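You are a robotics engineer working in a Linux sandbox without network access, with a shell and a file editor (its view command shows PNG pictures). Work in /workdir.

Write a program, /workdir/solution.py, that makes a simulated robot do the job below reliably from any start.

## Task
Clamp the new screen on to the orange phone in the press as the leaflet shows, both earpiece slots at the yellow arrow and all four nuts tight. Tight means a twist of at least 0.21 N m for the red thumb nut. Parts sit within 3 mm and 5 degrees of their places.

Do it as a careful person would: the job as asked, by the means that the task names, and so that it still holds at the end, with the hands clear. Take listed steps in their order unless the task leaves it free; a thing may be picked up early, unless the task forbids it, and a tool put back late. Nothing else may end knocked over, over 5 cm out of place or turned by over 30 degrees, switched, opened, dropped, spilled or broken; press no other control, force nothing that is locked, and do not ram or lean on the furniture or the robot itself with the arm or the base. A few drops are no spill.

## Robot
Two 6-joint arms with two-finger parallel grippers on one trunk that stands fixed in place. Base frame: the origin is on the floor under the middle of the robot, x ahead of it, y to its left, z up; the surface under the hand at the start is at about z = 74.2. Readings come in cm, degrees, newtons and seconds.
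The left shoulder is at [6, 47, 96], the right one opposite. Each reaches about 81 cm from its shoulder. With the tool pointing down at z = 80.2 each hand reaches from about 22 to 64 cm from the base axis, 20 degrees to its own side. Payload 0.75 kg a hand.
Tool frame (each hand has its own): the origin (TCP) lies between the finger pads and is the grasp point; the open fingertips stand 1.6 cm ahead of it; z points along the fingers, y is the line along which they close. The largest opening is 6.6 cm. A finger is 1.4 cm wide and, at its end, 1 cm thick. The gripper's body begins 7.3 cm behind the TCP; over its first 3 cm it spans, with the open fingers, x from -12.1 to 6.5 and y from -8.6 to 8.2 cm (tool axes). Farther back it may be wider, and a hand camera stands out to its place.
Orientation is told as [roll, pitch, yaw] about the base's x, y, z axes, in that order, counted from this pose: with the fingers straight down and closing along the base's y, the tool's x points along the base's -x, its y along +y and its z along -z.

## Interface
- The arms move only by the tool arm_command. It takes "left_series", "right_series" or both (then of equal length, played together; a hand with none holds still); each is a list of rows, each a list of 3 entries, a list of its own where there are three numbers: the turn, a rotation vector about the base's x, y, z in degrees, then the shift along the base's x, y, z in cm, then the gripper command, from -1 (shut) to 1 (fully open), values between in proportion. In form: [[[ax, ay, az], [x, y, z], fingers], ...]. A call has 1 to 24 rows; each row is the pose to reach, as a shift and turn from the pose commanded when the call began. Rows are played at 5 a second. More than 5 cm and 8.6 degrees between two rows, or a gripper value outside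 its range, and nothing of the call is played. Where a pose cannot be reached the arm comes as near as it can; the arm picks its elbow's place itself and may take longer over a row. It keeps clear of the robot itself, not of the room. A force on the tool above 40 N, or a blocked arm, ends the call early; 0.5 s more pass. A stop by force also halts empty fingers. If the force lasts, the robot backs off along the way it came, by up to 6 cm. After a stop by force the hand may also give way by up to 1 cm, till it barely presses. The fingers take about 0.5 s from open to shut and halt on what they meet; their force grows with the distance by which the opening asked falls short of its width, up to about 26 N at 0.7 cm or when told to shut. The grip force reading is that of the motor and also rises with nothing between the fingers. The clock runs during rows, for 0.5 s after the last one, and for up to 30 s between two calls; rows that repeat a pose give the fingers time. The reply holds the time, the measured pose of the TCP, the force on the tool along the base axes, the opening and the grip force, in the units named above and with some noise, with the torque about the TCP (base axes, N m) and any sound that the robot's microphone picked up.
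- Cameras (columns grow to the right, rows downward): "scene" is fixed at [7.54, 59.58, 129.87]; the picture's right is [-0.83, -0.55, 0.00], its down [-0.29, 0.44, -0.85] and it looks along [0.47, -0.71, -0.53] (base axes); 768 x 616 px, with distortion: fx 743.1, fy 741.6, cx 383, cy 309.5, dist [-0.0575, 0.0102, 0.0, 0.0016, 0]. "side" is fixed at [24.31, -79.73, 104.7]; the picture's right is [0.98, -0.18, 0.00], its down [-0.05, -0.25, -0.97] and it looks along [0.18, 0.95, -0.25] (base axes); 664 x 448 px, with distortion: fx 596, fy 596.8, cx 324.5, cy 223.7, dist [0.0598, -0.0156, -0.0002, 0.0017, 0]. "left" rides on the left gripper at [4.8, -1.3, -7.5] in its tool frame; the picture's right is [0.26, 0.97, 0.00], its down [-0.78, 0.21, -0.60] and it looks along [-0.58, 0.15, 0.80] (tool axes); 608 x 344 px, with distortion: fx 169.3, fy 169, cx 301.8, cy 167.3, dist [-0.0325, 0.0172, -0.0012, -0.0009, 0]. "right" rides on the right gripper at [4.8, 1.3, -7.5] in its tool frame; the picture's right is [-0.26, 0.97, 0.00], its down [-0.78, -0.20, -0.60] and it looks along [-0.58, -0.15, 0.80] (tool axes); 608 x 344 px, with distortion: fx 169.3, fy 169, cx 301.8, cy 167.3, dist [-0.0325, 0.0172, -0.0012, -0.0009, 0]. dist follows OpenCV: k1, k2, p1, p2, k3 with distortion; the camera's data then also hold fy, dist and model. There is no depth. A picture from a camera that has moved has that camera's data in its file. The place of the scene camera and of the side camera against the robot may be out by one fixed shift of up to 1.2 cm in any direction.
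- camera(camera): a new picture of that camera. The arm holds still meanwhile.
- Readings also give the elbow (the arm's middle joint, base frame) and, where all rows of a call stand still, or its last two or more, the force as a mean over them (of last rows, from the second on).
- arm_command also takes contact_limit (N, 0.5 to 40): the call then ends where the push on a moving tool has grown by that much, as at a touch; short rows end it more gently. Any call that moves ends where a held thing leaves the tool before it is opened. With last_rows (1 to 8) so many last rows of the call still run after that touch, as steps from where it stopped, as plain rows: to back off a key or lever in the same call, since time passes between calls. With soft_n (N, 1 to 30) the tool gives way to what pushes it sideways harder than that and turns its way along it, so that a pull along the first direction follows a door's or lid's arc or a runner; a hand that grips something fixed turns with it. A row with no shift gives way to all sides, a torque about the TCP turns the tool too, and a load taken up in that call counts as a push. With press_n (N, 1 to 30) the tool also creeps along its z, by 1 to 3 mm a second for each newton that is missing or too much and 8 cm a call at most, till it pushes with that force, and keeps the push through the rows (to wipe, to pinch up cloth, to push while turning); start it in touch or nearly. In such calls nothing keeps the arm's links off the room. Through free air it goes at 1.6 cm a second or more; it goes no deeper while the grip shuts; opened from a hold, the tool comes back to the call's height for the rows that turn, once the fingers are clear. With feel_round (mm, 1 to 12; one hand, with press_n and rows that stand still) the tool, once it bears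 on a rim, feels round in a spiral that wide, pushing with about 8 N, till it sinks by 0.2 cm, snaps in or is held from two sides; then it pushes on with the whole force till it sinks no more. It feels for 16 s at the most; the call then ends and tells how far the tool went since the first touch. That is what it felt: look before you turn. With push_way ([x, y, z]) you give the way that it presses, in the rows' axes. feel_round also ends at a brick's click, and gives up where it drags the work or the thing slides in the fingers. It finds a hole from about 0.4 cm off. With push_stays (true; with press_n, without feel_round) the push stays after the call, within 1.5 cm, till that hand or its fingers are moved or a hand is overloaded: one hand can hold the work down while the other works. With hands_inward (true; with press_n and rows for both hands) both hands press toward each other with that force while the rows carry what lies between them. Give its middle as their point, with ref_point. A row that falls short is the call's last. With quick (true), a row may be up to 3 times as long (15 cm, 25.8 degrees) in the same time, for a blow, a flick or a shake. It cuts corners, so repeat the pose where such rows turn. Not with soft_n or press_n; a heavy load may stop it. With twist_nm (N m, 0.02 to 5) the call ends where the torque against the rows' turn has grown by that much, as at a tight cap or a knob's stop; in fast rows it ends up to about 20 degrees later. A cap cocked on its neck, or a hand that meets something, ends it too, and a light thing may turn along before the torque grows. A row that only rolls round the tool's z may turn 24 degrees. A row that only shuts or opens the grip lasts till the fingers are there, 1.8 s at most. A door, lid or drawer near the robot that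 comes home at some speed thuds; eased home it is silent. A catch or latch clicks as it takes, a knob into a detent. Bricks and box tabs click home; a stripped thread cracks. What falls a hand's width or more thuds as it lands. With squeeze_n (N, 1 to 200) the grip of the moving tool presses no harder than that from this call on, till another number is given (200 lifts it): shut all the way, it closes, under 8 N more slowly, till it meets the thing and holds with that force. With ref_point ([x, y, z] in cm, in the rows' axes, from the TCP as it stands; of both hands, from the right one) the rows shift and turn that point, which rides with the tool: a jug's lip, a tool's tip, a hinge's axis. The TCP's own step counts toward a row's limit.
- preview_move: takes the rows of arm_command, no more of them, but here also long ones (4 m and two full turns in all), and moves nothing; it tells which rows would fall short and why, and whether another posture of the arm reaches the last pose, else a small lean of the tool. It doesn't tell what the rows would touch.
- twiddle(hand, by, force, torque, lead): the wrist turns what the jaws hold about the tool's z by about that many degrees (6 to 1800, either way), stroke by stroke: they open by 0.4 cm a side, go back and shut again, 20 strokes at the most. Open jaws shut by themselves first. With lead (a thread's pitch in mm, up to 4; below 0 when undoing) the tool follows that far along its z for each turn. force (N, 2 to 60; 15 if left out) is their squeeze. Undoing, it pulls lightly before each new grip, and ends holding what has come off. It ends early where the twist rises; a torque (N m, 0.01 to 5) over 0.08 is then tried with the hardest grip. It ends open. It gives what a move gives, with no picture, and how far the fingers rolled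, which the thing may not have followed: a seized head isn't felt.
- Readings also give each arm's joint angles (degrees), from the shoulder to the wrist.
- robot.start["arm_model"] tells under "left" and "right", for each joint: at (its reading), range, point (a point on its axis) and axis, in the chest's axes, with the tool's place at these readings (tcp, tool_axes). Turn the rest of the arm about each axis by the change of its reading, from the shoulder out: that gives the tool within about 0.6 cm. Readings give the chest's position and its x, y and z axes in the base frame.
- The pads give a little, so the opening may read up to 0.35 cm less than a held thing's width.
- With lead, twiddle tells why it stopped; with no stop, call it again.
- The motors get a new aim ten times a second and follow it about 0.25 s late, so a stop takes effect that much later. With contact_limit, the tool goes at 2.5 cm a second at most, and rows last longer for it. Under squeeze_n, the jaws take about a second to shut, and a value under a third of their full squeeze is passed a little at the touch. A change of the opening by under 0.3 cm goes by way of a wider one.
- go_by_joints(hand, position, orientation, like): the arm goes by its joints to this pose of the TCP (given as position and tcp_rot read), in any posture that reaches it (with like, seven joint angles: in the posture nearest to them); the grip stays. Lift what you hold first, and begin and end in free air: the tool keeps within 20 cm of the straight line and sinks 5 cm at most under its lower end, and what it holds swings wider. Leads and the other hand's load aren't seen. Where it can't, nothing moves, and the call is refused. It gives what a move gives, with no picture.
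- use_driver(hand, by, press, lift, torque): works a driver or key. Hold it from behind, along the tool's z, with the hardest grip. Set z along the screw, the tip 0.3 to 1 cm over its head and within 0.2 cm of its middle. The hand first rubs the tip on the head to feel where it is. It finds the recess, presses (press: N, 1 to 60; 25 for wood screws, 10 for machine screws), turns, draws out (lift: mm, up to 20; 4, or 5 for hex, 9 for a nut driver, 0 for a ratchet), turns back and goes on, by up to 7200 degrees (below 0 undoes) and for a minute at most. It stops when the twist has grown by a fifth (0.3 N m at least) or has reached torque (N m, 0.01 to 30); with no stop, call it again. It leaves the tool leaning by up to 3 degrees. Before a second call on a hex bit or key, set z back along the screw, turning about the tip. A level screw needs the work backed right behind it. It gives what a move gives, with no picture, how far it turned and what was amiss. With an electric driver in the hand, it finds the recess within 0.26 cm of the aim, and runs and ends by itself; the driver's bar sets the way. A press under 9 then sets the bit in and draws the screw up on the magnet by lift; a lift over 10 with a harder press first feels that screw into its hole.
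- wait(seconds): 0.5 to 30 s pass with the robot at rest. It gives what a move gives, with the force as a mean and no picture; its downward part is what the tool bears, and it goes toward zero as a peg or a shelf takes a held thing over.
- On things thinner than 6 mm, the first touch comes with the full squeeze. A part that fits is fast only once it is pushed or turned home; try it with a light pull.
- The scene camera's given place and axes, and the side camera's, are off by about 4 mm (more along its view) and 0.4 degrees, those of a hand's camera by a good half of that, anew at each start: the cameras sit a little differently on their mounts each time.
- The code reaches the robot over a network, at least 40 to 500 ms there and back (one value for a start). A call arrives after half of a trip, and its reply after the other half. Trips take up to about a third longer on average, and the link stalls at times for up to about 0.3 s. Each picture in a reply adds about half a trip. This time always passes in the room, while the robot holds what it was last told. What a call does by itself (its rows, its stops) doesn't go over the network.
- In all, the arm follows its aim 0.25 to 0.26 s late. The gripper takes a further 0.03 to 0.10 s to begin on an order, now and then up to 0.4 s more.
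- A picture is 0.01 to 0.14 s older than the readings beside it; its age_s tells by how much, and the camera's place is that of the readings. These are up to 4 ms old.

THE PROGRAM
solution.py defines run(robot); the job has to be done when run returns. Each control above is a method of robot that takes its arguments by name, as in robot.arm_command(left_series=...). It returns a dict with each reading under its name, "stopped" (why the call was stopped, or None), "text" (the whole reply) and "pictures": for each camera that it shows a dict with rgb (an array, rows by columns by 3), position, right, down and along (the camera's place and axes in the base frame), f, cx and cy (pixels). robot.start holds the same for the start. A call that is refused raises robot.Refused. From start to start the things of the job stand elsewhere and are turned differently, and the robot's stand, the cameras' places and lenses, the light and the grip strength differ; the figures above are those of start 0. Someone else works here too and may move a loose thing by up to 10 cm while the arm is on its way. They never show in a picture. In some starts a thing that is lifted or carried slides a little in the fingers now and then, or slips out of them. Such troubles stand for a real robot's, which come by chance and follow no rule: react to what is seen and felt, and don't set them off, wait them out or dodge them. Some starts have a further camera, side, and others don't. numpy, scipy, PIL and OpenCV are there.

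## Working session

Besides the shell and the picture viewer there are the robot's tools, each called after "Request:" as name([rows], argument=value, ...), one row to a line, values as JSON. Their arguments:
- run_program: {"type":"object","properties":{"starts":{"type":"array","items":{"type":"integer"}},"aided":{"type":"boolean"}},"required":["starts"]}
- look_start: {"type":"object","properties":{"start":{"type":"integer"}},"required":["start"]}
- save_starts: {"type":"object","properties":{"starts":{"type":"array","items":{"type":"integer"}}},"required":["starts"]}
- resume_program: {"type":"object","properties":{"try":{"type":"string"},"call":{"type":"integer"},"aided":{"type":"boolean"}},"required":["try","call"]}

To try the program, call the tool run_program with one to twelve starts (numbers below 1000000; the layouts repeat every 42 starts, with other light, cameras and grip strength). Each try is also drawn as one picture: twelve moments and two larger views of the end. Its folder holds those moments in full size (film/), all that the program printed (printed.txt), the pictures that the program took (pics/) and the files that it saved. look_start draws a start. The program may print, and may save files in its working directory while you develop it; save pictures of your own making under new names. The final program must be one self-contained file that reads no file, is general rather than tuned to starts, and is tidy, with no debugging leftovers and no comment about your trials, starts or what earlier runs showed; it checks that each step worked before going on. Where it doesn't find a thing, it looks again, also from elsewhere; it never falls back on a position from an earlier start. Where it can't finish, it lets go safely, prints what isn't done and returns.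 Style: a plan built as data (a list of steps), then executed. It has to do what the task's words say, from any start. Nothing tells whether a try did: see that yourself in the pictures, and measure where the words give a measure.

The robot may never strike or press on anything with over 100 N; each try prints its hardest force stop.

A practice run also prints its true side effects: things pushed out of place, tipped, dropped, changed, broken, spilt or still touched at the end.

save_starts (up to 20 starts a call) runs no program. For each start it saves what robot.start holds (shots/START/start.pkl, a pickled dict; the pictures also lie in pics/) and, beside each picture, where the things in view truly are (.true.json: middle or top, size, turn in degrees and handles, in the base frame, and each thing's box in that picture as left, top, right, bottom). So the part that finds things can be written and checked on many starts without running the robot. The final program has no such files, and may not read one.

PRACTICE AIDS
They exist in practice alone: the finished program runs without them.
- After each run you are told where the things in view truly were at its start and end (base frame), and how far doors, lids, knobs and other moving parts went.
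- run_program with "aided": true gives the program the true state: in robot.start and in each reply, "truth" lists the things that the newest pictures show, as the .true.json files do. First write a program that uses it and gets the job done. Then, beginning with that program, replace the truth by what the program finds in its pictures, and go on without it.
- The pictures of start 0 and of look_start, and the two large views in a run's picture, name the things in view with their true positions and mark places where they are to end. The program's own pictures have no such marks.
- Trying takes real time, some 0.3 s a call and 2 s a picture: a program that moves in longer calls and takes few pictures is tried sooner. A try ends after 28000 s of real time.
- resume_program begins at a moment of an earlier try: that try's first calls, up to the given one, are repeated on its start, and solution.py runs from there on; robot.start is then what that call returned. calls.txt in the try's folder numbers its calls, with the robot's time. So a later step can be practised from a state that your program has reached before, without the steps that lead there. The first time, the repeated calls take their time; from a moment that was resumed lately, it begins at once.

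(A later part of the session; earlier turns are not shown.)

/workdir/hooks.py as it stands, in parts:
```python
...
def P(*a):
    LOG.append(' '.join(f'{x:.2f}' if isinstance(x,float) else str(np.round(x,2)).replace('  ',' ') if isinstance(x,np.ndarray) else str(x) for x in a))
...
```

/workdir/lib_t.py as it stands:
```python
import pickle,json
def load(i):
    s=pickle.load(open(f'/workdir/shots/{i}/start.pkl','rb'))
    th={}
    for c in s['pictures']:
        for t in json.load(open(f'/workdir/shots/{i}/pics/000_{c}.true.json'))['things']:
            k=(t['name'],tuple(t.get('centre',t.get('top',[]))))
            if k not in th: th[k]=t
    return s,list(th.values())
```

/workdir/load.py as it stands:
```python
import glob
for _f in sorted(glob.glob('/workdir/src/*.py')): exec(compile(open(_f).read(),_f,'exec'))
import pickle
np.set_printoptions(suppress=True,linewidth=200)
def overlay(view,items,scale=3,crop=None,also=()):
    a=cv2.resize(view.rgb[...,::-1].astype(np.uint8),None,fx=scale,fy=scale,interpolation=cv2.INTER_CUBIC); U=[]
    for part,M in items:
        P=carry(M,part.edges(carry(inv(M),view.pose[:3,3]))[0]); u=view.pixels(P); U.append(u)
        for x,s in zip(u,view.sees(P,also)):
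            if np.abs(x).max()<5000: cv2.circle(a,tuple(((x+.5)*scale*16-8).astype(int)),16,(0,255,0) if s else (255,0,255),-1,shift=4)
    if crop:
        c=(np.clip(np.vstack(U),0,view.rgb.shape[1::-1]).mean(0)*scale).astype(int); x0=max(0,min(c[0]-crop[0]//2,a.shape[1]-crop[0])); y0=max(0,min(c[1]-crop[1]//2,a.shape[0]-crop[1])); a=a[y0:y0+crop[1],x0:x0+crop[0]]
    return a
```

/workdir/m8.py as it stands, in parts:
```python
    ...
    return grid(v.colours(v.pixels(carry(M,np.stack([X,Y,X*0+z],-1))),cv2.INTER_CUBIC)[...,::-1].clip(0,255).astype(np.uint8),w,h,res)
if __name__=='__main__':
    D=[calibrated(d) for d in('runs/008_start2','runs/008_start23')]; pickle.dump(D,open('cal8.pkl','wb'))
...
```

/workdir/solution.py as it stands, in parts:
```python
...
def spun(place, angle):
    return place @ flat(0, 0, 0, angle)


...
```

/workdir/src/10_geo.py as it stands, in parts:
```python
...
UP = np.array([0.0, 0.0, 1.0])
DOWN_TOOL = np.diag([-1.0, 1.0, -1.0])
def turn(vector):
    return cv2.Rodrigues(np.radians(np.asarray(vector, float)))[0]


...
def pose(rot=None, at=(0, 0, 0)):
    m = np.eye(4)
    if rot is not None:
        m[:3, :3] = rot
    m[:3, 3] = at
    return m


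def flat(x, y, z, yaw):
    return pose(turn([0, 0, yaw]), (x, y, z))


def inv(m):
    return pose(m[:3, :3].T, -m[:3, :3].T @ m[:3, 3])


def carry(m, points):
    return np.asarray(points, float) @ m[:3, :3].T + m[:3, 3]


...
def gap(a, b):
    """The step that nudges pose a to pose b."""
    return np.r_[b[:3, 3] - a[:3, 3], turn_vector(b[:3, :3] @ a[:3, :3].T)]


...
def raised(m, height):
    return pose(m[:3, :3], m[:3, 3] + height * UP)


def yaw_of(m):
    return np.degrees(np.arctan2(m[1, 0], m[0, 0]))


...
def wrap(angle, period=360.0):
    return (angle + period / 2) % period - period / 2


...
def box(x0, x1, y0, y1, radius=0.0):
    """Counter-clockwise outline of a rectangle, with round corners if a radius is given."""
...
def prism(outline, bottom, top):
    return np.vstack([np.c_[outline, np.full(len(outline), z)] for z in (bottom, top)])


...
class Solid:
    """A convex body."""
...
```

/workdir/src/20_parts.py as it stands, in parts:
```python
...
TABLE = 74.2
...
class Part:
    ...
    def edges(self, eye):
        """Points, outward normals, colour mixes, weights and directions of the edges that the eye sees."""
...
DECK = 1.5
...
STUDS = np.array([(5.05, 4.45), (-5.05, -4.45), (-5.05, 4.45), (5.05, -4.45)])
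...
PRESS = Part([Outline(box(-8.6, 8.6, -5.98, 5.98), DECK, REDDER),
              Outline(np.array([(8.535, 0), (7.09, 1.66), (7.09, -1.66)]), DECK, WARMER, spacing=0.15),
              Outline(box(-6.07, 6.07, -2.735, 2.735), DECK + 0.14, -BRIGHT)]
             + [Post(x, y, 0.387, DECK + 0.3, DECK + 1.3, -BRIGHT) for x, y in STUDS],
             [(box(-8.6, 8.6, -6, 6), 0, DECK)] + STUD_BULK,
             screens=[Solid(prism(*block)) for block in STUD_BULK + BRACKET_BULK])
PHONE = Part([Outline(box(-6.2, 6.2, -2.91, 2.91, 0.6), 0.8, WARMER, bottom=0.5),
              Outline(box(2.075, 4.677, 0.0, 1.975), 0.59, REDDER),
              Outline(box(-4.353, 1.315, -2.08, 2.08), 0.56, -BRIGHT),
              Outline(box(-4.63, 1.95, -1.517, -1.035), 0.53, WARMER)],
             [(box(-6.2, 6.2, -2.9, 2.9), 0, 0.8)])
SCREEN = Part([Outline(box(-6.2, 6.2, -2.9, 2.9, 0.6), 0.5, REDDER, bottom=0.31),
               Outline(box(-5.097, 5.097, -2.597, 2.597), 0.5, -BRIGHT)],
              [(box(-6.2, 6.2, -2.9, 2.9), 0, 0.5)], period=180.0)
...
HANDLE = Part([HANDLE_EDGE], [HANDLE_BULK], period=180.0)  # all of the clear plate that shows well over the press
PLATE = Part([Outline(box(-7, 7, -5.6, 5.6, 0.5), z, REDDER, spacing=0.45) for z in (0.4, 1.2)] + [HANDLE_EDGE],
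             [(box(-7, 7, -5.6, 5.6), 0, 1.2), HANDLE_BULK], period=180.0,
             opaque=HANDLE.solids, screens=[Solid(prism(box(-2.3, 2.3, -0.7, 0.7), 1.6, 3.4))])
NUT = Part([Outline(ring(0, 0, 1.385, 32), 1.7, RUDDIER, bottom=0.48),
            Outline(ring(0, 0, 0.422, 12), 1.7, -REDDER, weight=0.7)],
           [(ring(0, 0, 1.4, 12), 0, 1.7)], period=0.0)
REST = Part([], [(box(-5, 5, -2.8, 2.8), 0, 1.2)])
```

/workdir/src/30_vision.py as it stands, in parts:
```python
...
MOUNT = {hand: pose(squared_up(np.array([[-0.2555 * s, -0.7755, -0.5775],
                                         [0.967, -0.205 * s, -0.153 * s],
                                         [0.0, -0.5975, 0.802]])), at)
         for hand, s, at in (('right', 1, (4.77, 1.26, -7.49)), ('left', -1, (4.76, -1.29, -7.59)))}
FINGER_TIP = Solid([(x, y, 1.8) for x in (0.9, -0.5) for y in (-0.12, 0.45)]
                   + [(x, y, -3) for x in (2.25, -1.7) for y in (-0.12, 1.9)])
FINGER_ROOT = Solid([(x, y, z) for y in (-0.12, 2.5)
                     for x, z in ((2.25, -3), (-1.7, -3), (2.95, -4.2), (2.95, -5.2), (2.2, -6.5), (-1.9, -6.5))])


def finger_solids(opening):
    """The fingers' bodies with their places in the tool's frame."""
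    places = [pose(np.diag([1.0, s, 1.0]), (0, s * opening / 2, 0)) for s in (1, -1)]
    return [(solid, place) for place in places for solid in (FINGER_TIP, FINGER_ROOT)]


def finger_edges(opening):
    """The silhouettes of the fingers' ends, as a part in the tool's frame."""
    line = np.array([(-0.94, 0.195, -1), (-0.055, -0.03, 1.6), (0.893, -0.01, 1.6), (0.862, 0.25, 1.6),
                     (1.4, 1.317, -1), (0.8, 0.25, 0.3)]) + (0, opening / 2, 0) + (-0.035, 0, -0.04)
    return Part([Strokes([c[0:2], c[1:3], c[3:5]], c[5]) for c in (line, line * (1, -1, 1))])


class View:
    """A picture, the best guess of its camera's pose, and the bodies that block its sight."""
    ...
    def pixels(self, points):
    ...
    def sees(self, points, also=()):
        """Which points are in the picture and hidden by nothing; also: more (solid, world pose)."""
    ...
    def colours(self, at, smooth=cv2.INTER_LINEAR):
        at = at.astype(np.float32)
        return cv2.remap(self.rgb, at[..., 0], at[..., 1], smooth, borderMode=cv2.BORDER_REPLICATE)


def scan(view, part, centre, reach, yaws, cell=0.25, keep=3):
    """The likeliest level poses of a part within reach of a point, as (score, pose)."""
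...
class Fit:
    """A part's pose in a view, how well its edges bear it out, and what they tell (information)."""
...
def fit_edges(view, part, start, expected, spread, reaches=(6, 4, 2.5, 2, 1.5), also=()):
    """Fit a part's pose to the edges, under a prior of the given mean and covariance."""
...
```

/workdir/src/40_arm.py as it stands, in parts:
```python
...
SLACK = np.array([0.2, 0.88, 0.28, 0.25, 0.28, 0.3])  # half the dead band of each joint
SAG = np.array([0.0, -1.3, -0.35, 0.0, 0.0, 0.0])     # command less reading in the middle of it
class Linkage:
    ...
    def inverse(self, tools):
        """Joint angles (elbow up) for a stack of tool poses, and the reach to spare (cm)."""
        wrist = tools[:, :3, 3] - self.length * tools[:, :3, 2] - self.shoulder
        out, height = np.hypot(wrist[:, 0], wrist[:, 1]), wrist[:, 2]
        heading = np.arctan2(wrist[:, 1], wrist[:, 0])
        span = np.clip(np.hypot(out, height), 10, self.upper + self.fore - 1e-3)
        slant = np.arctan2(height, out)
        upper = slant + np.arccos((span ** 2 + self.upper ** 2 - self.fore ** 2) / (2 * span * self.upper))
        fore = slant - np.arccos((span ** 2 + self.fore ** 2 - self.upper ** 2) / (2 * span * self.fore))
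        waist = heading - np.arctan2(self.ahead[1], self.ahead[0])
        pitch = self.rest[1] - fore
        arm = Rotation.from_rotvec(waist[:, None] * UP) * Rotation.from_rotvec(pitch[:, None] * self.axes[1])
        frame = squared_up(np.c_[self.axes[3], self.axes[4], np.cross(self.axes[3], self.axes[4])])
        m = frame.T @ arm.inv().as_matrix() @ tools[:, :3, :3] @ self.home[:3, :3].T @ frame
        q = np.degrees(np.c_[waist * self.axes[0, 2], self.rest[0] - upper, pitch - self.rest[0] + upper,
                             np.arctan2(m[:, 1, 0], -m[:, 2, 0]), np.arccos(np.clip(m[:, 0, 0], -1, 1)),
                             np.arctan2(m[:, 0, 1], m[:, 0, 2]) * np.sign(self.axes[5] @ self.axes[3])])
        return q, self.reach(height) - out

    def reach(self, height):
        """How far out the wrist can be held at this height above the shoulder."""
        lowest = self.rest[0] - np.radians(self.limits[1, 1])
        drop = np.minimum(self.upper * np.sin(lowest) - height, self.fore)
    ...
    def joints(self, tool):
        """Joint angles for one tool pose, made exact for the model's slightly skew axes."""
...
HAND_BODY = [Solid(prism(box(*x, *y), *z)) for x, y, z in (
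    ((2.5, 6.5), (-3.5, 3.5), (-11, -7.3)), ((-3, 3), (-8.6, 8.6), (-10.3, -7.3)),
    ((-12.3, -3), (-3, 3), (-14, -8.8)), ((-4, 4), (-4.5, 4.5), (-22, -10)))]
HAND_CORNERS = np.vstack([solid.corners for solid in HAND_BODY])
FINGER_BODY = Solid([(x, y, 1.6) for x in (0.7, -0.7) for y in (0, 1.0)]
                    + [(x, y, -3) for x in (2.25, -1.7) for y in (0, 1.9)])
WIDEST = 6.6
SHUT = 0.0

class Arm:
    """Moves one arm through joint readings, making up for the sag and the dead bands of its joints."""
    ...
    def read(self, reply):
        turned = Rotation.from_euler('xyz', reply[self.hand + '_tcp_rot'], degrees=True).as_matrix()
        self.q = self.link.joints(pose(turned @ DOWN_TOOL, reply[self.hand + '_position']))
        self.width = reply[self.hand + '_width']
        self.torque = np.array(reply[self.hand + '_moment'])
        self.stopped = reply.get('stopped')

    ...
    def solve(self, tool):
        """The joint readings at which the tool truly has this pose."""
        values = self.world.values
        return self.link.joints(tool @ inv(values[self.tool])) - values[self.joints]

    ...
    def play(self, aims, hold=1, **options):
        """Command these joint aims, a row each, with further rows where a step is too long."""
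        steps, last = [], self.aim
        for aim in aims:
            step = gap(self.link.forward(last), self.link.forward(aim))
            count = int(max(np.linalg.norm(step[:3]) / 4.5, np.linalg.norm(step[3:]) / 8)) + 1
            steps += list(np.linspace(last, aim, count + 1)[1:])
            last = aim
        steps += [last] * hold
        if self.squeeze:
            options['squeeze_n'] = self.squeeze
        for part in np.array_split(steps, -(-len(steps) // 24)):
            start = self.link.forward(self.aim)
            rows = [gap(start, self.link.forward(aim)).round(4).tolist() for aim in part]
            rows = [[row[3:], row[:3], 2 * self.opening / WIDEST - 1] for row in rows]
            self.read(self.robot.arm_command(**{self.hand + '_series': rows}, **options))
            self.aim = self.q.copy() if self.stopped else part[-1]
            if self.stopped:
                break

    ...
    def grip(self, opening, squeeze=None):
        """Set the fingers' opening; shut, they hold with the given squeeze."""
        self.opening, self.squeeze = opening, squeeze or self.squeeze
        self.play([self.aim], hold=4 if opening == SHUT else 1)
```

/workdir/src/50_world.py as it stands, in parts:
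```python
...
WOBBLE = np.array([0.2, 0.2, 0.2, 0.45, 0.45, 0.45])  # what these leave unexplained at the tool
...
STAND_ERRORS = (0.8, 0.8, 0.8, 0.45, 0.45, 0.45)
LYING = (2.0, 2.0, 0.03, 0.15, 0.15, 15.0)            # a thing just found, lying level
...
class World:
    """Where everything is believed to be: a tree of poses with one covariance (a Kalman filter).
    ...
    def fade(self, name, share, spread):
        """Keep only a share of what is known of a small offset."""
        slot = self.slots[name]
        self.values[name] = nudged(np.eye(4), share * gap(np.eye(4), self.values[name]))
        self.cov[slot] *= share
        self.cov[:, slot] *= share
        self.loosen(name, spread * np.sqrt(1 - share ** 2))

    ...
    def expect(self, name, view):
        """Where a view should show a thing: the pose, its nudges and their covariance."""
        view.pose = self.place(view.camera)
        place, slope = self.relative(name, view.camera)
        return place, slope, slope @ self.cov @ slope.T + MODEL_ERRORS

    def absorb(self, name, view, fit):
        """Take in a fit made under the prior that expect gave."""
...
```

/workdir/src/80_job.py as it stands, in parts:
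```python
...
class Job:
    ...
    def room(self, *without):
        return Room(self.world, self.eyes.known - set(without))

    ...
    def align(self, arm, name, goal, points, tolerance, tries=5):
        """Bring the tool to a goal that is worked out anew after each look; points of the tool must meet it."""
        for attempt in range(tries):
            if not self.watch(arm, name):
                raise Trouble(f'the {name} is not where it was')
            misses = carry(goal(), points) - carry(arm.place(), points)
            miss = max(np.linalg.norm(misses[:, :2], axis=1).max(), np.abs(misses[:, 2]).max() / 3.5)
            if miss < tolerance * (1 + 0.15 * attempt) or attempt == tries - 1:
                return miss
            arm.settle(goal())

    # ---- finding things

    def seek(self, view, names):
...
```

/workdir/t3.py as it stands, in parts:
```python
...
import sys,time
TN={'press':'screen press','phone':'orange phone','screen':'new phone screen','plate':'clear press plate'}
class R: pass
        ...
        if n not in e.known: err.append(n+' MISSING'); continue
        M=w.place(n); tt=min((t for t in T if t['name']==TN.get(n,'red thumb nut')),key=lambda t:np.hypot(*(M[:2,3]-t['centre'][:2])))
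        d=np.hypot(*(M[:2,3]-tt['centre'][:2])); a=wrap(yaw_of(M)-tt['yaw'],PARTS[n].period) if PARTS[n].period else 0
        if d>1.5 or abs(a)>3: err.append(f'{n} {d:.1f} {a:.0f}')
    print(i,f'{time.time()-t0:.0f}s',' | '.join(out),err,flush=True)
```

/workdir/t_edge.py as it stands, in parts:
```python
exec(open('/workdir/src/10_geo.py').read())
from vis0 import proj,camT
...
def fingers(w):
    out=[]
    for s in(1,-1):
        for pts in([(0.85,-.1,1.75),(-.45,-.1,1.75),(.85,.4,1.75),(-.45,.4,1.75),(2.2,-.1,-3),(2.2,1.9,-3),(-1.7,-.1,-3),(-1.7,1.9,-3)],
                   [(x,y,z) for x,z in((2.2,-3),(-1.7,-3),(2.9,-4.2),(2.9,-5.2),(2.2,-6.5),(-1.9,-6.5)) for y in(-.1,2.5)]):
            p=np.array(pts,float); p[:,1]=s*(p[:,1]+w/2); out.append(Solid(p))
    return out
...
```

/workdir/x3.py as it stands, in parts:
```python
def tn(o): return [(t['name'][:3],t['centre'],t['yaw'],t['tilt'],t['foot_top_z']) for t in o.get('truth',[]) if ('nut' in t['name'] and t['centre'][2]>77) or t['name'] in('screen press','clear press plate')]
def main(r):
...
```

View /workdir/v/a.png

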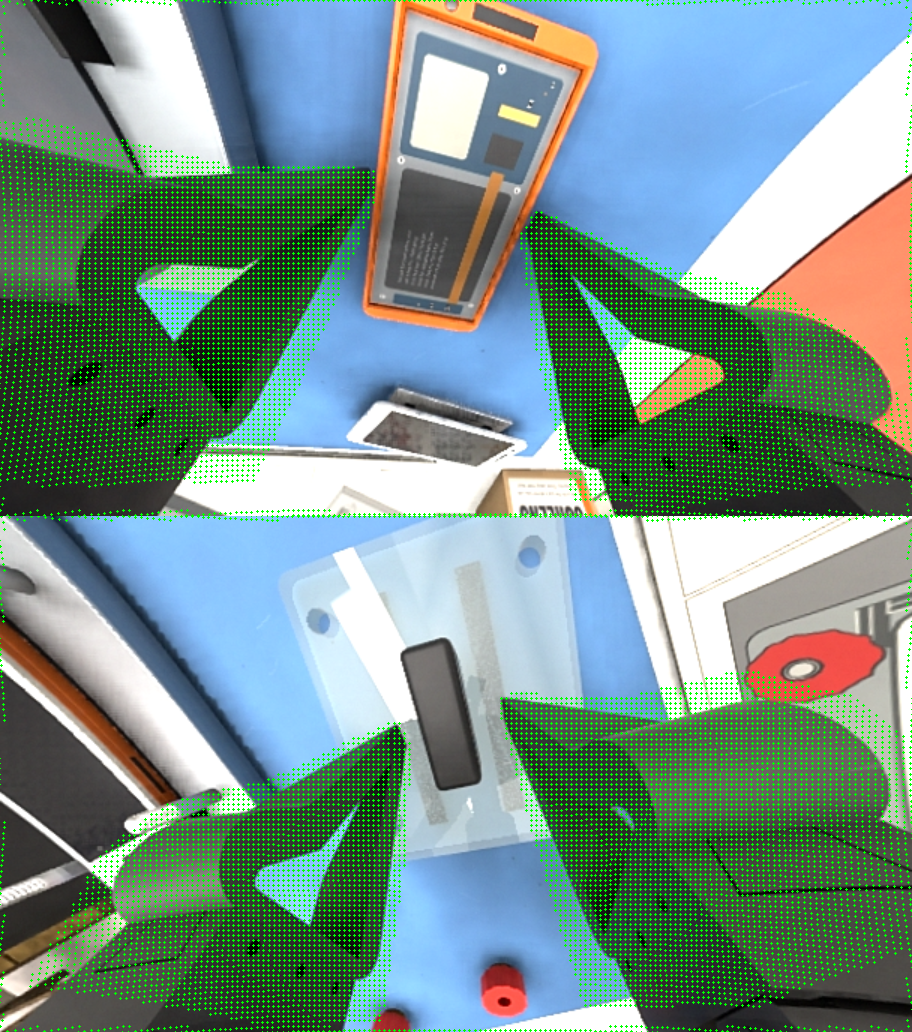

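```bash
cd /workdir && cp -r src src_old1 && python - <<'EOF'
import re
def sub(f,a,b):
    s=open(f).read(); assert s.count(a)==1,(f,a,s.count(a)); open(f,'w').write(s.replace(a,b))
sub('src/30_vision.py',"""(-1.9, -6.5))])
""","""(-1.9, -6.5))])
CARRIAGE = Solid(prism(box(-1.9, 2.3, -0.12, 6.0), -7.6, -6.4))
""")
sub('src/30_vision.py',"for solid in (FINGER_TIP, FINGER_ROOT)]","for solid in (FINGER_TIP, FINGER_ROOT, CARRIAGE)]")
sub('src/10_geo.py',"    return m\n\n\n\ndef raised","    return m\n\n\ndef raised")
sub('src/40_arm.py',"        return q\n\n\n\nHAND_BODY","        return q\n\n\nHAND_BODY")
sub('src/40_arm.py','''        """Set the fingers' opening; shut, they hold with the given squeeze."""
        self.opening, self.squeeze = opening, squeeze or self.squeeze
        self.play([self.aim], hold=4 if opening == SHUT else 1)''','''        """Ease the joints and set the fingers' opening; shut, they hold with the given squeeze."""
        self.opening, self.squeeze = opening, squeeze or self.squeeze
        eased = self.q + SAG + 0.3 * np.clip(self.aim - SAG - self.q, -SLACK, SLACK)
        self.play([eased], hold=4 if opening == SHUT else 1)

    def roll(self, angle, pace, **options):
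        """Turn the last joint alone, by so many degrees a row."""
        count = int(abs(angle) / pace) + 1
        self.play([self.aim + angle * (k + 1) / count * np.eye(6)[5] for k in range(count)], **options)''')
sub('src/40_arm.py','''            count = int(max(np.linalg.norm(step[:3]) / 4.5, np.linalg.norm(step[3:]) / 8)) + 1
''','''            widest_turn = 8 if (aim - last)[:5].any() else 22
            count = int(max(np.linalg.norm(step[:3]) / 4.5, np.linalg.norm(step[3:]) / widest_turn)) + 1
''')
sub('src/40_arm.py',"WIDEST = 6.6\n","TIP_CORNERS = np.array([(0.7, 0, 1.6), (-0.7, 0, 1.6)])\nWIDEST = 6.6\n")
EOF
cat > src/60_eyes.py <<'EOF'

# ------------------------------------------------------------------ seeing

NUTS = ['nut 1', 'nut 2', 'nut 3', 'nut 4']
PARTS = {'press': PRESS, 'phone': PHONE, 'screen': SCREEN, 'plate': PLATE, 'rest': REST, **dict.fromkeys(NUTS, NUT)}
REST_HEIGHT = 1.2
GOOD_MATCH = 0.66


def slot_cue(slot, bezel):
    return max(0.0, 0.94 - slot[0] / bezel[0]) if bezel[0] > 90 else 0.0


def arrow_cue(arrow, deck):
    return max(0.0, (arrow[0] - arrow[2] - deck[0] + deck[2]) / max(arrow[0], 60) - 0.1)


# What marks the leading end of a thing: a stretch across it, a plain stretch beside it, and the test.
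MARKS = {'screen': ([np.linspace((5.71, a, 0.5), (5.71, b, 0.5), 7) for a, b in ((-0.6, 0.6), (-2.0, -1.3))], slot_cue),
         'press': ([np.linspace((7.6, a, DECK), (7.6, b, DECK), 7) for a, b in ((-0.5, 0.5), (-3.2, -2.2))], arrow_cue)}


class Eyes:
    """Takes pictures, finds the things in them and keeps the world up to date."""

    def __init__(self, robot, world, arms):
        self.robot, self.world, self.arms = robot, world, arms
        self.known = set()
        self.lead = dict.fromkeys(MARKS, 0.0)  # evidence that the mark is at the end that x points to
        self.fixed = [name for name in robot.start['pictures'] if name not in arms]
        for name in self.fixed:
            world.put(name, None, View(robot.start['pictures'][name]).told, STAND_ERRORS)

    def look(self, camera):
        view = View(self.robot.camera(camera=camera)['pictures'][camera], camera)
        if camera in self.arms:
            arm, reading = self.arms[camera], view.told @ inv(MOUNT[camera])
            arm.q = arm.link.joints(reading)
            way = gap(arm.last_look, reading) / np.repeat([9.0, 35.0], 3)
            self.world.fade(arm.tool, 0.997 * np.exp(-way @ way), WOBBLE)
            arm.last_look = reading
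            back = inv(self.world.values[camera])
            view.blocks = [(solid, back @ place) for solid, place in finger_solids(arm.width)]
        view.pose = self.world.place(camera)
        return view

    def sight_fingers(self, view):
        """Learn how the camera sits on its hand from where it shows the fingers."""
        arm, blocks = self.arms[view.camera], view.blocks
        place, _, spread = self.world.expect(arm.tool, view)
        view.blocks = []
        fit = fit_edges(view, finger_edges(arm.width), place, place, spread, (8, 6, 4, 3, 2, 1.5))
        view.blocks = blocks
        if fit.match > GOOD_MATCH:
            self.world.absorb(arm.tool, view, fit)

    def in_the_way(self, name):
        """The bodies that may hide a thing."""
        return [(solid, self.world.place(other)) for other in self.known - {name, 'rest'}
                for solid in PARTS[other].opaque]

    def shows(self, view, name):
        """The share of a thing's edges that should be in plain view."""
        place = self.world.place(name)
        points = PARTS[name].edges(carry(inv(place), view.pose[:3, 3]))[0]
        return view.sees(carry(place, points), self.in_the_way(name)).mean()

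    def track(self, view, name, need=GOOD_MATCH):
        """Find a thing about where it is believed to be, and take in what that tells."""
        part, others = PARTS[name], self.in_the_way(name)
        place, _, spread = self.world.expect(name, view)
        if part is PLATE and 'press' in self.known and np.linalg.norm(self.world.place(name, 'press')[:2, 3]) < 9:
            part = HANDLE
        errors = np.sqrt(np.diag(spread))
        turning = errors[5] if part.period else 0.0
        doubt = errors[:3].max() + np.radians(turning) * part.radius
        blur = doubt * view.focal[0] / np.linalg.norm(place[:3, 3] - view.pose[:3, 3])
        reaches = (6, 4, 2.5, 2, 1.5) if blur > 1 else (3, 2, 1.5)
        fit = fit_edges(view, part, place, place, spread, reaches, others)
        if blur > 2.5 and fit.match < 0.9:
            yaws = yaw_of(place) + 3.0 * np.arange(-int(turning), int(turning) + 1)
            for _, start in scan(view, part, place[:3, 3], 3 * errors[:2].max() + 0.5, yaws):
                start = start if part.period else pose(place[:3, :3], start[:3, 3])
                fit = max(fit, fit_edges(view, part, start, place, spread, also=others), key=Fit.worth)
        miss = gap(place, fit.place)
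        found = fit.match >= need and fit.count >= 12 and miss @ np.linalg.solve(spread, miss) < 60
        if found:
            self.world.absorb(name, view, fit)
            if name in MARKS:
                self.lead[name] += self.mark_strength(view, name, 0) - self.mark_strength(view, name, 180)
        return found

    def search(self, view, name, centre, reach):
        """Seek a thing that lies level within reach of a point, turned any way."""
        part = PARTS[name]
        others = self.in_the_way(name)
        taken = [self.world.place(other)[:3, 3] for other in self.known - {name, 'rest'} if PARTS[other] is part]
        yaws = np.arange(0, part.period or 1, 4.0)
        fits = []
        for _, start in scan(view, part, centre, reach, yaws, 0.25 if part is NUT else 0.35, keep=8):
            if in_work_area(start) and all(np.linalg.norm(start[:3, 3] - at) > 2.2 for at in taken):
                self.world.put('guess', None, start, LYING)
                fits.append(fit_edges(view, part, start, start, self.world.expect('guess', view)[2], also=others))
        fits = [fit for fit in fits if fit.match > 0.75 and fit.count > 0.4 * fit.total]
        if not fits:
            return False
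        best = max(fits, key=Fit.worth).place
        self.known.discard(name)
        self.world.put(name, None, flat(*best[:2, 3], centre[2], yaw_of(best)), LYING)
        if name in MARKS:
            self.lead[name] = 0.0
        if self.track(view, name):
            self.known.add(name)
        return name in self.known

    def mark_strength(self, view, name, angle):
        """How plainly a thing's mark shows at one of its ends."""
        stretches, cue = MARKS[name]
        points = carry(spun(self.world.place(name), angle), stretches)
        if not view.sees(points.reshape(-1, 3), self.in_the_way(name)).all():
            return 0.0
        return cue(*np.median(view.colours(view.pixels(points)), axis=1))

    def turn_round(self, name, angle):
        """Count a thing's turn from another direction in which it looks alike."""
        self.world.values[name] = spun(self.world.values[name], angle)
        if name in MARKS and angle:
            self.lead[name] *= -1


def in_work_area(place):
    x, y = place[:2, 3]
    return 28 < x < 72 and abs(y) < 52
EOF
python - <<'EOF'
f='/workdir/src/10_geo.py'; s=open(f).read()
s=s.replace('''def yaw_of(m):''','''def spun(m, angle):
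    return m @ flat(0, 0, 0, angle)


def yaw_of(m):''')
open(f,'w').write(s)
EOF
cat > src/70_plan.py <<'EOF'

# ---------------------------------------------------------------- planning


@dataclass
class Hold:
    """Where the fingers take a part; heights are above its underside."""
    width: float
    opening: float
    squeeze: float
    floor: float        # the lowest corner of the fingertips
    middle: float       # where the fingers cross the part's middle
    ceiling: float      # with the fingertips higher than this the hold is unsafe
    spins: tuple = (0,)
    shifts: tuple = (0,)
    skews: tuple = (0,)  # turns off square that the closing fingers put right
    cost: float = 0.0


class Grip:
    """The tool in a part's frame, leaning about its closing line: as it comes down (take) and as it holds (keep)."""

    def __init__(self, hold, lean, spin=0, shift=0, skew=0):
        rot = turn([0, 0, spin]) @ turn([0, lean, 0]) @ DOWN_TOOL
        beyond = (hold.middle - hold.floor - 0.7 * abs(rot[2, 0])) / -rot[2, 2]
        self.hold, self.lean = hold, lean
        self.keep = pose(rot, np.array([shift, 0, hold.middle]) + (beyond - 1.6) * rot[:, 2])
        self.take = flat(0, 0, 0, skew) @ self.keep
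        self.cost = (hold.cost + (lean / 25) ** 2 + 0.25 * (lean < 0) + 0.3 * shift ** 2
                     + 2 * abs(skew) / max(1, *hold.skews))


SHIFTS = (-1.4, -0.7, 0, 0.7, 1.4)
HOLDS = {PHONE: [Hold(5.75, WIDEST, 24, -0.05, 0.45, 0.45, (0, 180), SHIFTS, (-10, 0, 10))],
         SCREEN: [Hold(5.75, WIDEST, 18, -0.3, 0.4, 0.2, (0, 180), SHIFTS, (-10, 0, 10))],
         PLATE: [Hold(1.75, 4.6, 26, 1.6, 2.6, 2.6, (0,), (-1, 0, 1), (-20, -10, 0, 10, 20)),
                 Hold(5.05, WIDEST, 26, 1.6, 2.6, 2.6, (90,), cost=1.2)],
         NUT: [Hold(2.65, 4.4, 16, 0.4, 1.25, 1.1)]}
GRIPS = {part: [Grip(hold, *way) for hold in holds
                for way in product(range(-45, 41, 5), hold.spins, hold.shifts, hold.skews)]
         for part, holds in HOLDS.items()}
TURNING = Hold(2.65, 4.2, 12, 0.65, 1.25, 1.2)
TWINS = {PHONE: (0,), SCREEN: (0,), PLATE: (0, 180), NUT: range(0, 360, 15)}  # turns that make no difference
RELAY_COST = 2.0


def tips_height(tool):
    return carry(tool, TIP_CORNERS)[:, 2].min()


class Room:
    """The things around, as points that the hand must keep clear of."""

    def __init__(self, world, names):
        self.points = np.vstack([carry(world.place(name), PARTS[name].cloud) for name in names]
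                                + [np.array([[0, 0, TABLE]])])
        self.back = max(65.0, self.points[:, 0].max())  # the leaflet leans back from about here

    def clearance(self, tool, opening, load=(), graze=False):
        """The least gap round the hand and its load (solid, pose in the tool's frame).

        With graze, the fingertips may be as low as they like."""
        near = self.points[np.linalg.norm(self.points - tool[:3, 3], axis=1) < 24]
        near = np.vstack([near, [tool[0, 3], tool[1, 3], TABLE - 5]])
        local = carry(inv(tool), near)
        corners = carry(tool, HAND_CORNERS)
        gaps = [min(solid.clearance(local).min() for solid in HAND_BODY) - 0.5, corners[:, 2].min() - TABLE - 0.5,
                (self.back + 0.7 * (corners[:, 2] - TABLE) - corners[:, 0]).min()]
        lowest = tips_height(tool)
        beside = local[(near[:, 2] > lowest + 0.6) | (near[:, 2] < TABLE - 1)] if graze else local
        beside = np.c_[beside[:, 0], np.abs(beside[:, 1]) - opening / 2, beside[:, 2]]
        gaps += [solid.clearance(beside).min() for solid in (FINGER_BODY, FINGER_ROOT)]
        for solid, place in load:
            gaps.append(solid.clearance(carry(inv(place), local)).min())
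            lowest = min(lowest, carry(tool @ place, solid.corners)[:, 2].min())
        return min(gaps) if graze else min(gaps + [lowest - TABLE - 1.0])

    def free_spots(self, part, mat):
        """Level poses on the mat in which the part lies clear of everything."""
        footprint = part.solids[0].corners
        spots = []
        for x, y in product(np.arange(30, 66, 2.0), np.arange(-34, 35, 2.0)):
            near = self.points[np.linalg.norm(self.points[:, :2] - (x, y), axis=1) < part.radius + 3] * (1, 1, 0)
            for yaw in range(0, int(part.period) or 1, 20):
                spot = flat(x, y, TABLE, yaw)
                if mat.clearance(carry(spot, footprint)).max() < 0:
                    local = carry(inv(spot), near + (TABLE + 0.2) * UP)
                    if not len(local) or part.solids[0].clearance(local).min() > 1.8:
                        spots.append(spot)
        return spots


def easiest(arm, tools, room, opening, strain=None):
    """The cost and the index of the easiest of some tool poses that has room."""
    strain = arm.strain(tools) if strain is None else strain
    for k in np.argsort(strain):
        if np.isinf(strain[k]):
            break
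        gap_left = room.clearance(tools[k], opening, graze=True)
        if gap_left > 0.25:
            return strain[k] + 2 * max(0, 0.8 - gap_left), k
    return np.inf, 0


@dataclass
class Leg:
    """One arm's use of one grip on a part at one place, the part counted as turned by twin."""
    cost: float
    arm: Arm
    grip: Grip
    twin: float


def strains(arm, part, places, tools):
    """The poses and strains of tools given in a part's frame, by place, tool and twin."""
    twins = np.array([flat(0, 0, 0, angle) for angle in TWINS[part]])
    poses = np.asarray(places)[:, None, None] @ (twins @ np.asarray(tools)[:, None])
    return poses, arm.strain(poses.reshape(-1, 4, 4)).reshape(poses.shape[:3])


def legs(arms, part, place, room, taking):
    """Every arm's and grip's way of taking a part from a place, or of holding it there."""
    found = []
    for arm in arms:
        poses, strain = strains(arm, part, [place], [grip.take if taking else grip.keep for grip in GRIPS[part]])
        for grip, tools, each in zip(GRIPS[part], poses[0], strain[0]):
            cost, k = easiest(arm, tools, room, grip.hold.opening, each)
            found.append(Leg(cost + grip.cost, arm, grip, TWINS[part][k]))
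    return found


def direct_carry(takes, puts):
    """The easiest way to take a part and hold it at its goal with the same grip: (cost, the taking leg)."""
    return min(((take.cost + put.cost - put.grip.cost if put.cost < np.inf else np.inf, take)
                for take, put in zip(takes, puts)), key=lambda way: way[0])


def relayed_carry(part, takes, puts, spots, room):
    """The easiest way by a spot where the part is set down and taken anew: (cost, the taking leg, the spot)."""
    sides = []
    for options in (takes, puts):
        options = sorted((leg for leg in options if leg.cost < np.inf), key=lambda leg: leg.cost)[:24]
        if not options or not spots:
            return np.inf, None, None
        worked = [strains(leg.arm, part, spots, [leg.grip.keep]) for leg in options]
        sides.append((options, worked, np.array([leg.cost + w[1].min((1, 2)) for leg, w in zip(options, worked)])))
    bounds = sides[0][2].min(0) + sides[1][2].min(0)
    best = np.inf, None, None
    for k in np.argsort(bounds)[:60]:
        if bounds[k] >= best[0]:
            break
        ends = [min(((options[j].cost + easiest(options[j].arm, worked[j][0][k, 0], room, options[j].grip.hold.opening)[0],
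                      options[j]) for j in np.argsort(costs[:, k])[:4]), key=lambda end: end[0])
                for options, worked, costs in sides]
        if ends[0][0] + ends[1][0] < best[0]:
            best = ends[0][0] + ends[1][0], ends[0][1], spots[k]
    return best[0] + RELAY_COST, best[1], best[2]


@dataclass
class Stroke:
    """How an arm turns a nut: its grip, and the tool's turn about the stud at the start and at most."""
    arm: Arm
    grip: Grip
    start: float
    sweep: float


def plan_stroke(arms, stud, room):
    """The longest and most upright clockwise stroke about a stud."""
    step = 5.0
    angles = np.arange(180, -180, -step)
    strokes = []
    for arm, lean in product(arms, range(0, -36, -5)):
        grip = Grip(TURNING, lean)
        tools = np.array([spun(stud, angle) @ grip.keep for angle in angles])
        fine = arm.strain(tools) < 1.6
        fine[fine] = [room.clearance(tool, TURNING.opening, graze=True) > 0.3 for tool in tools[fine]]
        roll = arm.link.inverse(tools)[0][:, 5]
        length = 0
        for k in range(2 * len(angles)):
            j = k % len(angles)
            length = length + 1 if fine[j] and fine[j - 1] and abs(roll[j] - roll[j - 1]) < 30 else 0
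            strokes.append(Stroke(arm, grip, angles[j] + step * length, step * length))
    return max(strokes, key=lambda stroke: stroke.sweep + 2 * stroke.grip.lean)
EOF
sed -i '1i from dataclasses import dataclass\nfrom itertools import product\n' src/10_geo.py
cat > t4.py <<'EOF'
from load import *
from lib_t import load
import sys,time
TN={'press':'screen press','phone':'orange phone','screen':'new phone screen','plate':'clear press plate'}
SEATS = {'phone': flat(0, 0, 1.85, 0), 'screen': flat(0, 0, 2.4, 0), 'plate': flat(0, 0, 2.9, 0)}
class R: pass
def setup(i):
    s,T=load(i); r=R(); r.start=s; w=World(); arms={h:Arm(r,h,w) for h in('left','right')}
    for n,tn in TN.items():
        t=[t for t in T if t['name']==tn][0]; w.put(n,None,flat(*t['centre'][:2],t['foot_top_z'][0],t['yaw']),LYING)
    for n,t in zip(NUTS,[t for t in T if t['name']=='red thumb nut']): w.put(n,None,flat(*t['centre'][:2],TABLE,0),LYING)
    w.put('rest',None,raised(w.place('screen'),-1.2),LYING)
    return w,arms
def desc(leg): 
    g=leg.grip; return f'{leg.arm.hand[0]}{g.lean}'+(f's{yaw_of(g.take@inv(g.keep)):.0f}' if abs(yaw_of(g.take@inv(g.keep)))>1 else '')+('E' if g.hold.cost else '')
if __name__=='__main__':
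  for i in range(int(sys.argv[1]),42,2):
    w,arms=setup(i); out=f'{i:2d}'; t0=time.time(); P=w.place('press'); A=list(arms.values())
    mat=Solid(prism(Room(w,set(PARTS)).points[:-1,:2],TABLE-1,TABLE+9))
    def route(names,goal):
        best=None
        for n in names:
            part=PARTS[n]; room=Room(w,set(PARTS)-{n}); tk=legs(A,part,w.place(n),room,True); pt=legs(A,part,goal,room,False)
            c,leg=direct_carry(tk,pt); r=(c,leg,None,n)
            if c>RELAY_COST+1:
                c2,l2,sp=relayed_carry(part,tk,pt,room.free_spots(part,mat),room)
                if c2<c: r=(c2,l2,sp,n)
            if best is None or r[0]<best[0]: best=r
        c,leg,sp,n=best
        return n,('XXXX' if c==np.inf else f'{desc(leg)} {c:.1f}'+('' if sp is None else f'>({sp[0,3]:.0f},{sp[1,3]:.0f},{yaw_of(sp):.0f})'))
    for n in('phone','screen','plate'):
        out+=' |'+route([n],P@SEATS[n])[1]; w.put(n,'press',SEATS[n],LYING)
    left=list(NUTS); out+=' ||'
    for x,y in STUDS:
        n,d=route(left,P@flat(x,y,4.6,0)); left.remove(n); w.put(n,'press',flat(x,y,4,0),LYING)
        s=plan_stroke(A,w.place(n),Room(w,set(PARTS)-{n})); out+=f' {d} [{s.arm.hand[0]}{s.grip.lean}/{s.sweep:.0f}]'
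    print(out,f'{time.time()-t0:.0f}s',flush=True)
EOF
mv src/80_job.py job_old.py; (python t4.py 0 > o1.txt &  python t4.py 1 > o2.txt; wait); sort -n o1.txt o2.txt
```

```text
 0 |l20 0.7 |l15 0.8 |r30E 3.5 || r0 0.0 [r0/335] r0 0.0 [l0/335] r5 0.2 [r0/325] r15 0.6 [r0/335] 4s
 1 |l0 0.0 |l0 0.1 |l25 1.6 || l15 0.5 [l0/335] l20 1.7 [l0/335] r25 1.1 [l0/335] l-35 2.5 [l0/335] 4s
 2 |l5 0.1 |l0 0.9 |r20 0.8 || r0 0.0 [r0/335] r10 0.2 [l0/335] r15 0.6 [l0/335] r0 0.0 [r0/335] 4s
 3 |l15 0.7 |l5 2.6>(48,18,60) |XXXX || r10 0.4 [r-15/130] r10 0.6 [l0/335] r30 1.7 [l-10/155] r0 0.0 [r0/335] 4s
 4 |l0 0.0 |l5 0.3 |l35 2.7 || r5 0.1 [r0/335] r15 0.5 [l0/335] r25 1.1 [l0/335] r5 0.1 [l0/335] 4s
 5 |l0 0.0 |XXXX |l-45s20 6.8 || l20 0.8 [l-15/125] r-30 2.3 [l0/335] r0 2.5>(42,-4,0) [l0/335] r10 0.3 [l0/335] 5s
 6 |l0 0.0 |l0 0.0 |l20E 2.2 || r15 0.6 [l-5/165] r20 0.7 [l0/335] r35 2.2 [l0/335] r5 0.1 [l0/335] 4s
 7 |l0 0.0 |l0 0.0 |l25E 2.5 || r-10 0.5 [l-10/155] r25 1.2 [l0/335] r35 2.3 [l0/335] r0 0.1 [l0/335] 4s
 8 |l0 0.0 |l0 0.0 |l15 0.6 || r15 0.6 [l0/335] r25 1.3 [l0/335] l30 1.6 [l0/335] r25 1.2 [l0/335] 6s
 9 |l0 0.0 |l0 0.0 |l25 1.8 || l5 0.2 [l0/335] r-20 1.1 [l0/335] r10 0.2 [l0/335] r15 2.7>(38,-4,0) [l0/335] 5s
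10 |l10 0.3 |l10 0.4 |r35s-10 3.7 || r0 0.0 [r0/335] r10 0.2 [l0/335] r15 0.6 [l-5/160] r0 0.0 [r0/335] 5s
11 |l0 0.0 |l0 0.1 |l35s20 5.1 || l25 1.6 [l-15/115] r35 2.3 [l0/335] r15 3.5>(42,-4,0) [l0/335] r35 2.3 [l0/335] 4s
12 |l0 0.0 |l0 0.1 |l20E 2.1 || r15 0.6 [l0/335] r20 0.9 [l0/335] r35 2.4 [l0/335] r5 0.2 [l0/335] 4s
13 |l5 0.1 |l0 0.5 |l35s10 3.8 || r5 0.1 [r0/335] r10 0.4 [l0/335] r25 1.2 [l0/335] r0 0.0 [r0/335] 4s
14 |l0 0.1 |l0 0.0 |l35s20 4.8 || l10 0.2 [l0/335] l15 0.5 [l0/335] r5 2.3>(40,0,0) [l0/335] r-35 2.6 [l0/335] 5s
15 |l5 0.1 |l5 0.1 |l35s10 4.0 || r10 0.3 [r-10/140] r15 0.5 [l0/335] r30 1.7 [l0/335] r10 0.3 [l0/335] 4s
16 |l0 0.1 |l0 0.0 |r30 2.4 || r10 0.3 [r-10/130] r20 0.7 [l0/335] r30 1.8 [l0/335] r0 0.0 [l0/335] 4s
17 |l0 0.1 |l0 0.1 |l35s10 4.0 || r10 0.5 [r-15/140] r20 0.8 [l0/335] r-30 2.1 [l0/335] r5 0.1 [l0/335] 4s
18 |l0 0.1 |l5 0.1 |l25E 2.4 || r0 0.2 [r0/335] r10 0.2 [l0/335] r20 0.9 [l0/335] r0 0.0 [r0/335] 4s
19 |l0 0.0 |l0 0.0 |l10 0.5 || l-15 0.7 [l0/335] r-30 1.9 [l0/335] r0 2.1>(36,-2,0) [l0/335] r10 0.4 [l0/335] 5s
20 |l-10 0.7 |l10 0.3 |r25 1.4 || r0 0.0 [r0/335] r10 0.2 [l0/335] r15 0.5 [l-10/150] r0 0.0 [r0/335] 3s
21 |l15 0.8 |l15s-10 3.4 |r20 0.8 || r-30 2.2 [l-15/125] r0 0.0 [r0/335] r15 0.5 [l0/335] r15 0.6 [r-15/95] 3s
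22 |l0 0.1 |l0 0.1 |l30s10 3.7 || r15 0.5 [l-10/145] l15 0.7 [l0/335] r35 2.3 [l0/335] r0 0.1 [l0/335] 4s
23 |l0 0.0 |l0 0.0 |r30 2.1 || r0 0.0 [r0/335] r10 0.2 [l0/335] r15 0.6 [l0/335] r5 0.2 [l0/335] 4s
24 |l5 0.1 |l5 1.8 |l35s20 5.1 || r15 0.7 [r-15/80] r-20 1.0 [l0/335] r-35 2.6 [l0/335] r10 0.3 [r0/335] 4s
25 |l0 0.0 |l0 0.1 |l35s20 5.2 || r30 2.6 [l-10/130] r35 2.2 [l0/335] r15 3.4>(42,-4,0) [l0/335] r25 1.2 [l0/335] 4s
26 |l0 0.1 |l5 0.4 |r25s-10 2.7 || r15 0.6 [r-15/100] r25 1.2 [l0/335] r-35 2.7 [l0/335] r5 0.1 [l0/335] 3s
27 |l20 1.2 |l30s10 4.4 |r-40E 5.1 || r0 0.0 [l0/335] r10 0.2 [r0/335] r0 0.0 [r0/335] r15 0.5 [r-15/105] 4s
28 |l20 1.0 |XXXX |r20E 2.3 || r0 0.0 [r0/335] r0 0.0 [l0/335] r10 0.3 [r-10/130] r10 0.2 [r0/335] 4s
29 |l20 1.1 |l10 3.4>(48,20,60) |r-40E 4.6 || r25 1.2 [l0/0] r-25 1.7 [l0/335] r-45 4.2 [l-15/75] r10 0.2 [r-5/155] 4s
30 |l0 0.0 |l0 0.0 |l20 0.9 || l20 0.7 [l0/335] r25 1.1 [l0/335] r15 0.5 [l0/340] l-30 2.0 [l0/335] 4s
31 |l0 0.0 |l0 0.0 |r25E 2.5 || r-10 0.5 [r-10/135] r20 0.8 [l0/335] r-30 2.0 [l0/335] r0 0.0 [l0/335] 4s
32 |l5 0.1 |l0 0.0 |l15 0.6 || l0 0.2 [l0/335] l15 0.6 [l0/335] l-25 1.8 [l0/335] r20 1.0 [l0/335] 4s
33 |l0 0.1 |l0 0.1 |l40s20 5.4 || r-30 2.2 [l-15/105] l35 2.8 [l0/335] r5 3.4>(46,-4,0) [l0/335] r15 0.6 [l0/335] 5s
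34 |l10 0.2 |l25 5.1>(48,20,60) |r30s-20 4.3 || r0 0.1 [r0/335] r5 0.1 [l0/335] r20 0.7 [l0/335] r0 0.1 [r0/335] 5s
35 |l0 0.2 |l0 0.1 |r35s-10 3.6 || r10 0.2 [r-10/145] r0 0.0 [l0/335] r20 0.7 [l0/335] r0 0.1 [r0/335] 4s
36 |l0 0.1 |l0 0.0 |r35 3.0 || r10 0.4 [r-5/145] r15 0.5 [l0/335] r30 1.7 [l0/335] r0 0.0 [l0/335] 4s
37 |l0 0.0 |l5 0.3 |l30s10 3.4 || l15 0.7 [l-5/170] r-25 1.6 [l0/335] r0 2.4>(36,-4,0) [l0/335] r10 0.2 [l0/335] 5s
38 |l25 1.4 |l20 2.3 |r20 1.0 || r0 0.0 [r0/335] r0 0.0 [l0/335] r10 0.3 [r-15/140] r5 0.1 [r0/335] 3s
39 |l30 2.1 |XXXX |r20 0.8 || r15 0.6 [r-15/110] r25 1.1 [l0/335] r35 2.4 [l0/0] r0 0.1 [r0/335] 3s
40 |l0 0.0 |l15 1.1 |l35s20 4.9 || l15 0.7 [l0/330] r5 2.6>(44,-2,0) [l0/335] r5 2.6>(44,-2,0) [l0/335] r20 0.9 [l0/335] 5s
41 |l10 0.3 |l10 0.4 |r25 1.3 || r0 0.0 [r0/335] r0 0.0 [l0/335] r10 0.2 [l0/335] r0 0.1 [r0/335] 4s
```

```bash
cd /workdir && cat > t8.py <<'EOF'
from t4 import *
w,arms=setup(0); L=arms['left'].link
print(L.upper,L.fore,L.length,np.degrees(L.rest),L.limits.tolist(),L.shoulder)
for lean in range(0,61,10):
    for tipz in (74.3,75.2,76):
        r=[d for d in np.arange(40,85,.25) if np.isfinite(arms['left'].strain([pose(turn([0,-lean,0])@DOWN_TOOL,np.array([6+d,47,tipz])-1.6*(turn([0,-lean,0])@DOWN_TOOL)[:,2])])[0])]
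        print(lean,tipz,max(r),end=' | ')
    print()
for i in (3,5,21,27,28,29,34,39,38,24):
    w,arms=setup(i); M=w.place('screen'); a=arms['left']; d=M[:2,3]-a.link.shoulder[:2]
    out=f'{i} d={np.linalg.norm(d):.1f} off={wrap(np.degrees(np.arctan2(d[1],d[0]))-yaw_of(M),180):.0f}'
    for side in (0,4,8,12,16):
        best=(np.inf,)
        for g in GRIPS[SCREEN]:
            T=[M@pose(turn([s*side,0,0]),(0,0,.4))@pose(None,(0,0,-.4))@g.take for s in(1,-1)]
            c=a.strain(T).min()+g.cost
            if c<best[0]: best=(c,g.lean,round(yaw_of(g.take@inv(g.keep))))
        out+=f' | {side}: '+' '.join(f'{x:.1f}' for x in best)
    print(out)
for i in (3,5,11,14,24,25,27,29,33,40):
    w,arms=setup(i); M=w.place('plate'); a=min(arms.values(),key=lambda a:np.linalg.norm(M[:2,3]-a.link.shoulder[:2])); d=M[:2,3]-a.link.shoulder[:2]
    print(i,a.hand,M[:2,3],f'd={np.linalg.norm(d):.1f} off={wrap(np.degrees(np.arctan2(d[1],d[0]))-yaw_of(M),180):.0f}')
EOF
python t8.py
```

```text
30.58948185242764 30.000993316820377 19.97281891024876 [78.77791739 90.00140136] [[-175.0, 175.0], [-104.0, 70.0], [2.0, 178.0], [-175.0, 175.0], [-105.0, 126.0], [-175.0, 175.0]] [ 5.98 47.   96.  ]
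0 74.3 59.5 | 0 75.2 59.75 | 0 76 59.75 | 
10 74.3 63.25 | 10 75.2 63.25 | 10 76 63.5 | 
20 74.3 66.5 | 20 75.2 66.75 | 20 76 67.0 | 
30 74.3 69.5 | 30 75.2 69.75 | 30 76 70.0 | 
40 74.3 72.0 | 40 75.2 72.25 | 40 76 72.5 | 
50 74.3 73.5 | 50 75.2 74.0 | 50 76 74.25 | Traceback (most recent call last):
  File "/workdir/t8.py", line 7, in <module>
    print(lean,tipz,max(r),end=' | ')
                    ~~~^^^
ValueError: max() iterable argument is empty
```

```bash
cd /workdir && sed -i 's/range(0,61,10)/range(0,0)/' t8.py && python t8.py | tail -20
```

```text
3 d=58.8 off=67 | 0: 0.2 5.0 0.0 | 4: 0.1 0.0 0.0 | 8: 0.0 0.0 0.0 | 12: 0.0 0.0 0.0 | 16: 0.0 0.0 0.0
5 d=61.2 off=86 | 0: inf | 4: 1.4 5.0 0.0 | 8: 0.2 0.0 0.0 | 12: 0.1 0.0 0.0 | 16: 0.0 0.0 0.0
21 d=60.0 off=89 | 0: 2.9 10.0 10.0 | 4: 0.2 0.0 0.0 | 8: 0.1 0.0 0.0 | 12: 0.0 0.0 0.0 | 16: 0.0 0.0 0.0
27 d=65.4 off=61 | 0: 4.4 30.0 10.0 | 4: 3.5 25.0 10.0 | 8: 1.7 25.0 0.0 | 12: 0.9 15.0 0.0 | 16: 0.5 10.0 0.0
28 d=61.1 off=77 | 0: 2.9 15.0 10.0 | 4: 0.6 10.0 0.0 | 8: 0.2 5.0 0.0 | 12: 0.1 0.0 0.0 | 16: 0.0 0.0 0.0
29 d=60.2 off=52 | 0: 0.3 10.0 0.0 | 4: 0.2 5.0 0.0 | 8: 0.1 5.0 0.0 | 12: 0.1 0.0 0.0 | 16: 0.0 0.0 0.0
34 d=62.2 off=70 | 0: 2.9 25.0 0.0 | 4: 1.0 15.0 0.0 | 8: 0.4 10.0 0.0 | 12: 0.1 5.0 0.0 | 16: 0.1 0.0 0.0
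39 d=64.4 off=89 | 0: inf | 4: inf | 8: inf | 12: 3.2 10.0 10.0 | 16: 0.3 0.0 0.0
38 d=53.9 off=57 | 0: 0.0 0.0 0.0 | 4: 0.0 0.0 0.0 | 8: 0.0 0.0 0.0 | 12: 0.0 0.0 0.0 | 16: 0.0 0.0 0.0
24 d=60.6 off=57 | 0: 0.5 10.0 0.0 | 4: 0.2 10.0 0.0 | 8: 0.1 5.0 0.0 | 12: 0.1 0.0 0.0 | 16: 0.0 0.0 0.0
3 left [61.7  1.6] d=71.9 off=51
5 left [61.6  0.8] d=72.3 off=44
11 left [62.3  7. ] d=69.1 off=55
14 left [62.7  8. ] d=68.8 off=54
24 left [59.4  2.2] d=69.7 off=50
25 left [62.3  7. ] d=69.1 off=55
27 right [60.7 -3.6] d=69.8 off=-60
29 right [ 66.5 -14.2] d=68.8 off=-67
33 left [62.8  7.1] d=69.4 off=55
40 left [62.4  8.7] d=68.2 off=59
```

```bash
cd /workdir && cat > t8.py <<'EOF'
from t4 import *
w,arms=setup(29); P=w.place('press')
for n in SEATS: w.put(n,'press',SEATS[n],LYING)
room=Room(w,{'press','plate'}); stud=P@flat(*STUDS[0],4,0)
for lean in (-15,-20,-25,-30,25,30):
  g=Grip(TURNING,lean); a=arms['right']
  T=np.array([spun(stud,t)@g.keep for t in range(-180,180,15)])
  print(lean,' '.join(f'{s:.1f}/{room.clearance(t,4.2,graze=True):.1f}' for t,s in zip(T,a.strain(T)) if s<9))
EOF
python t8.py
```

```text
-15 
-20 0.6/0.5 0.4/0.9 0.8/1.0
-25 0.2/0.4 0.1/0.5 0.1/0.9 0.1/1.0 0.4/1.0
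-30 1.4/1.8 0.4/0.7 0.1/0.2 0.1/0.5 0.1/0.9 0.1/1.0 0.1/1.0
25 0.2/0.6 0.2/0.5 0.1/1.0 0.4/0.9
30 0.4/1.1 0.1/0.5 0.1/0.5 0.1/1.0 0.1/1.0 1.4/1.8
```

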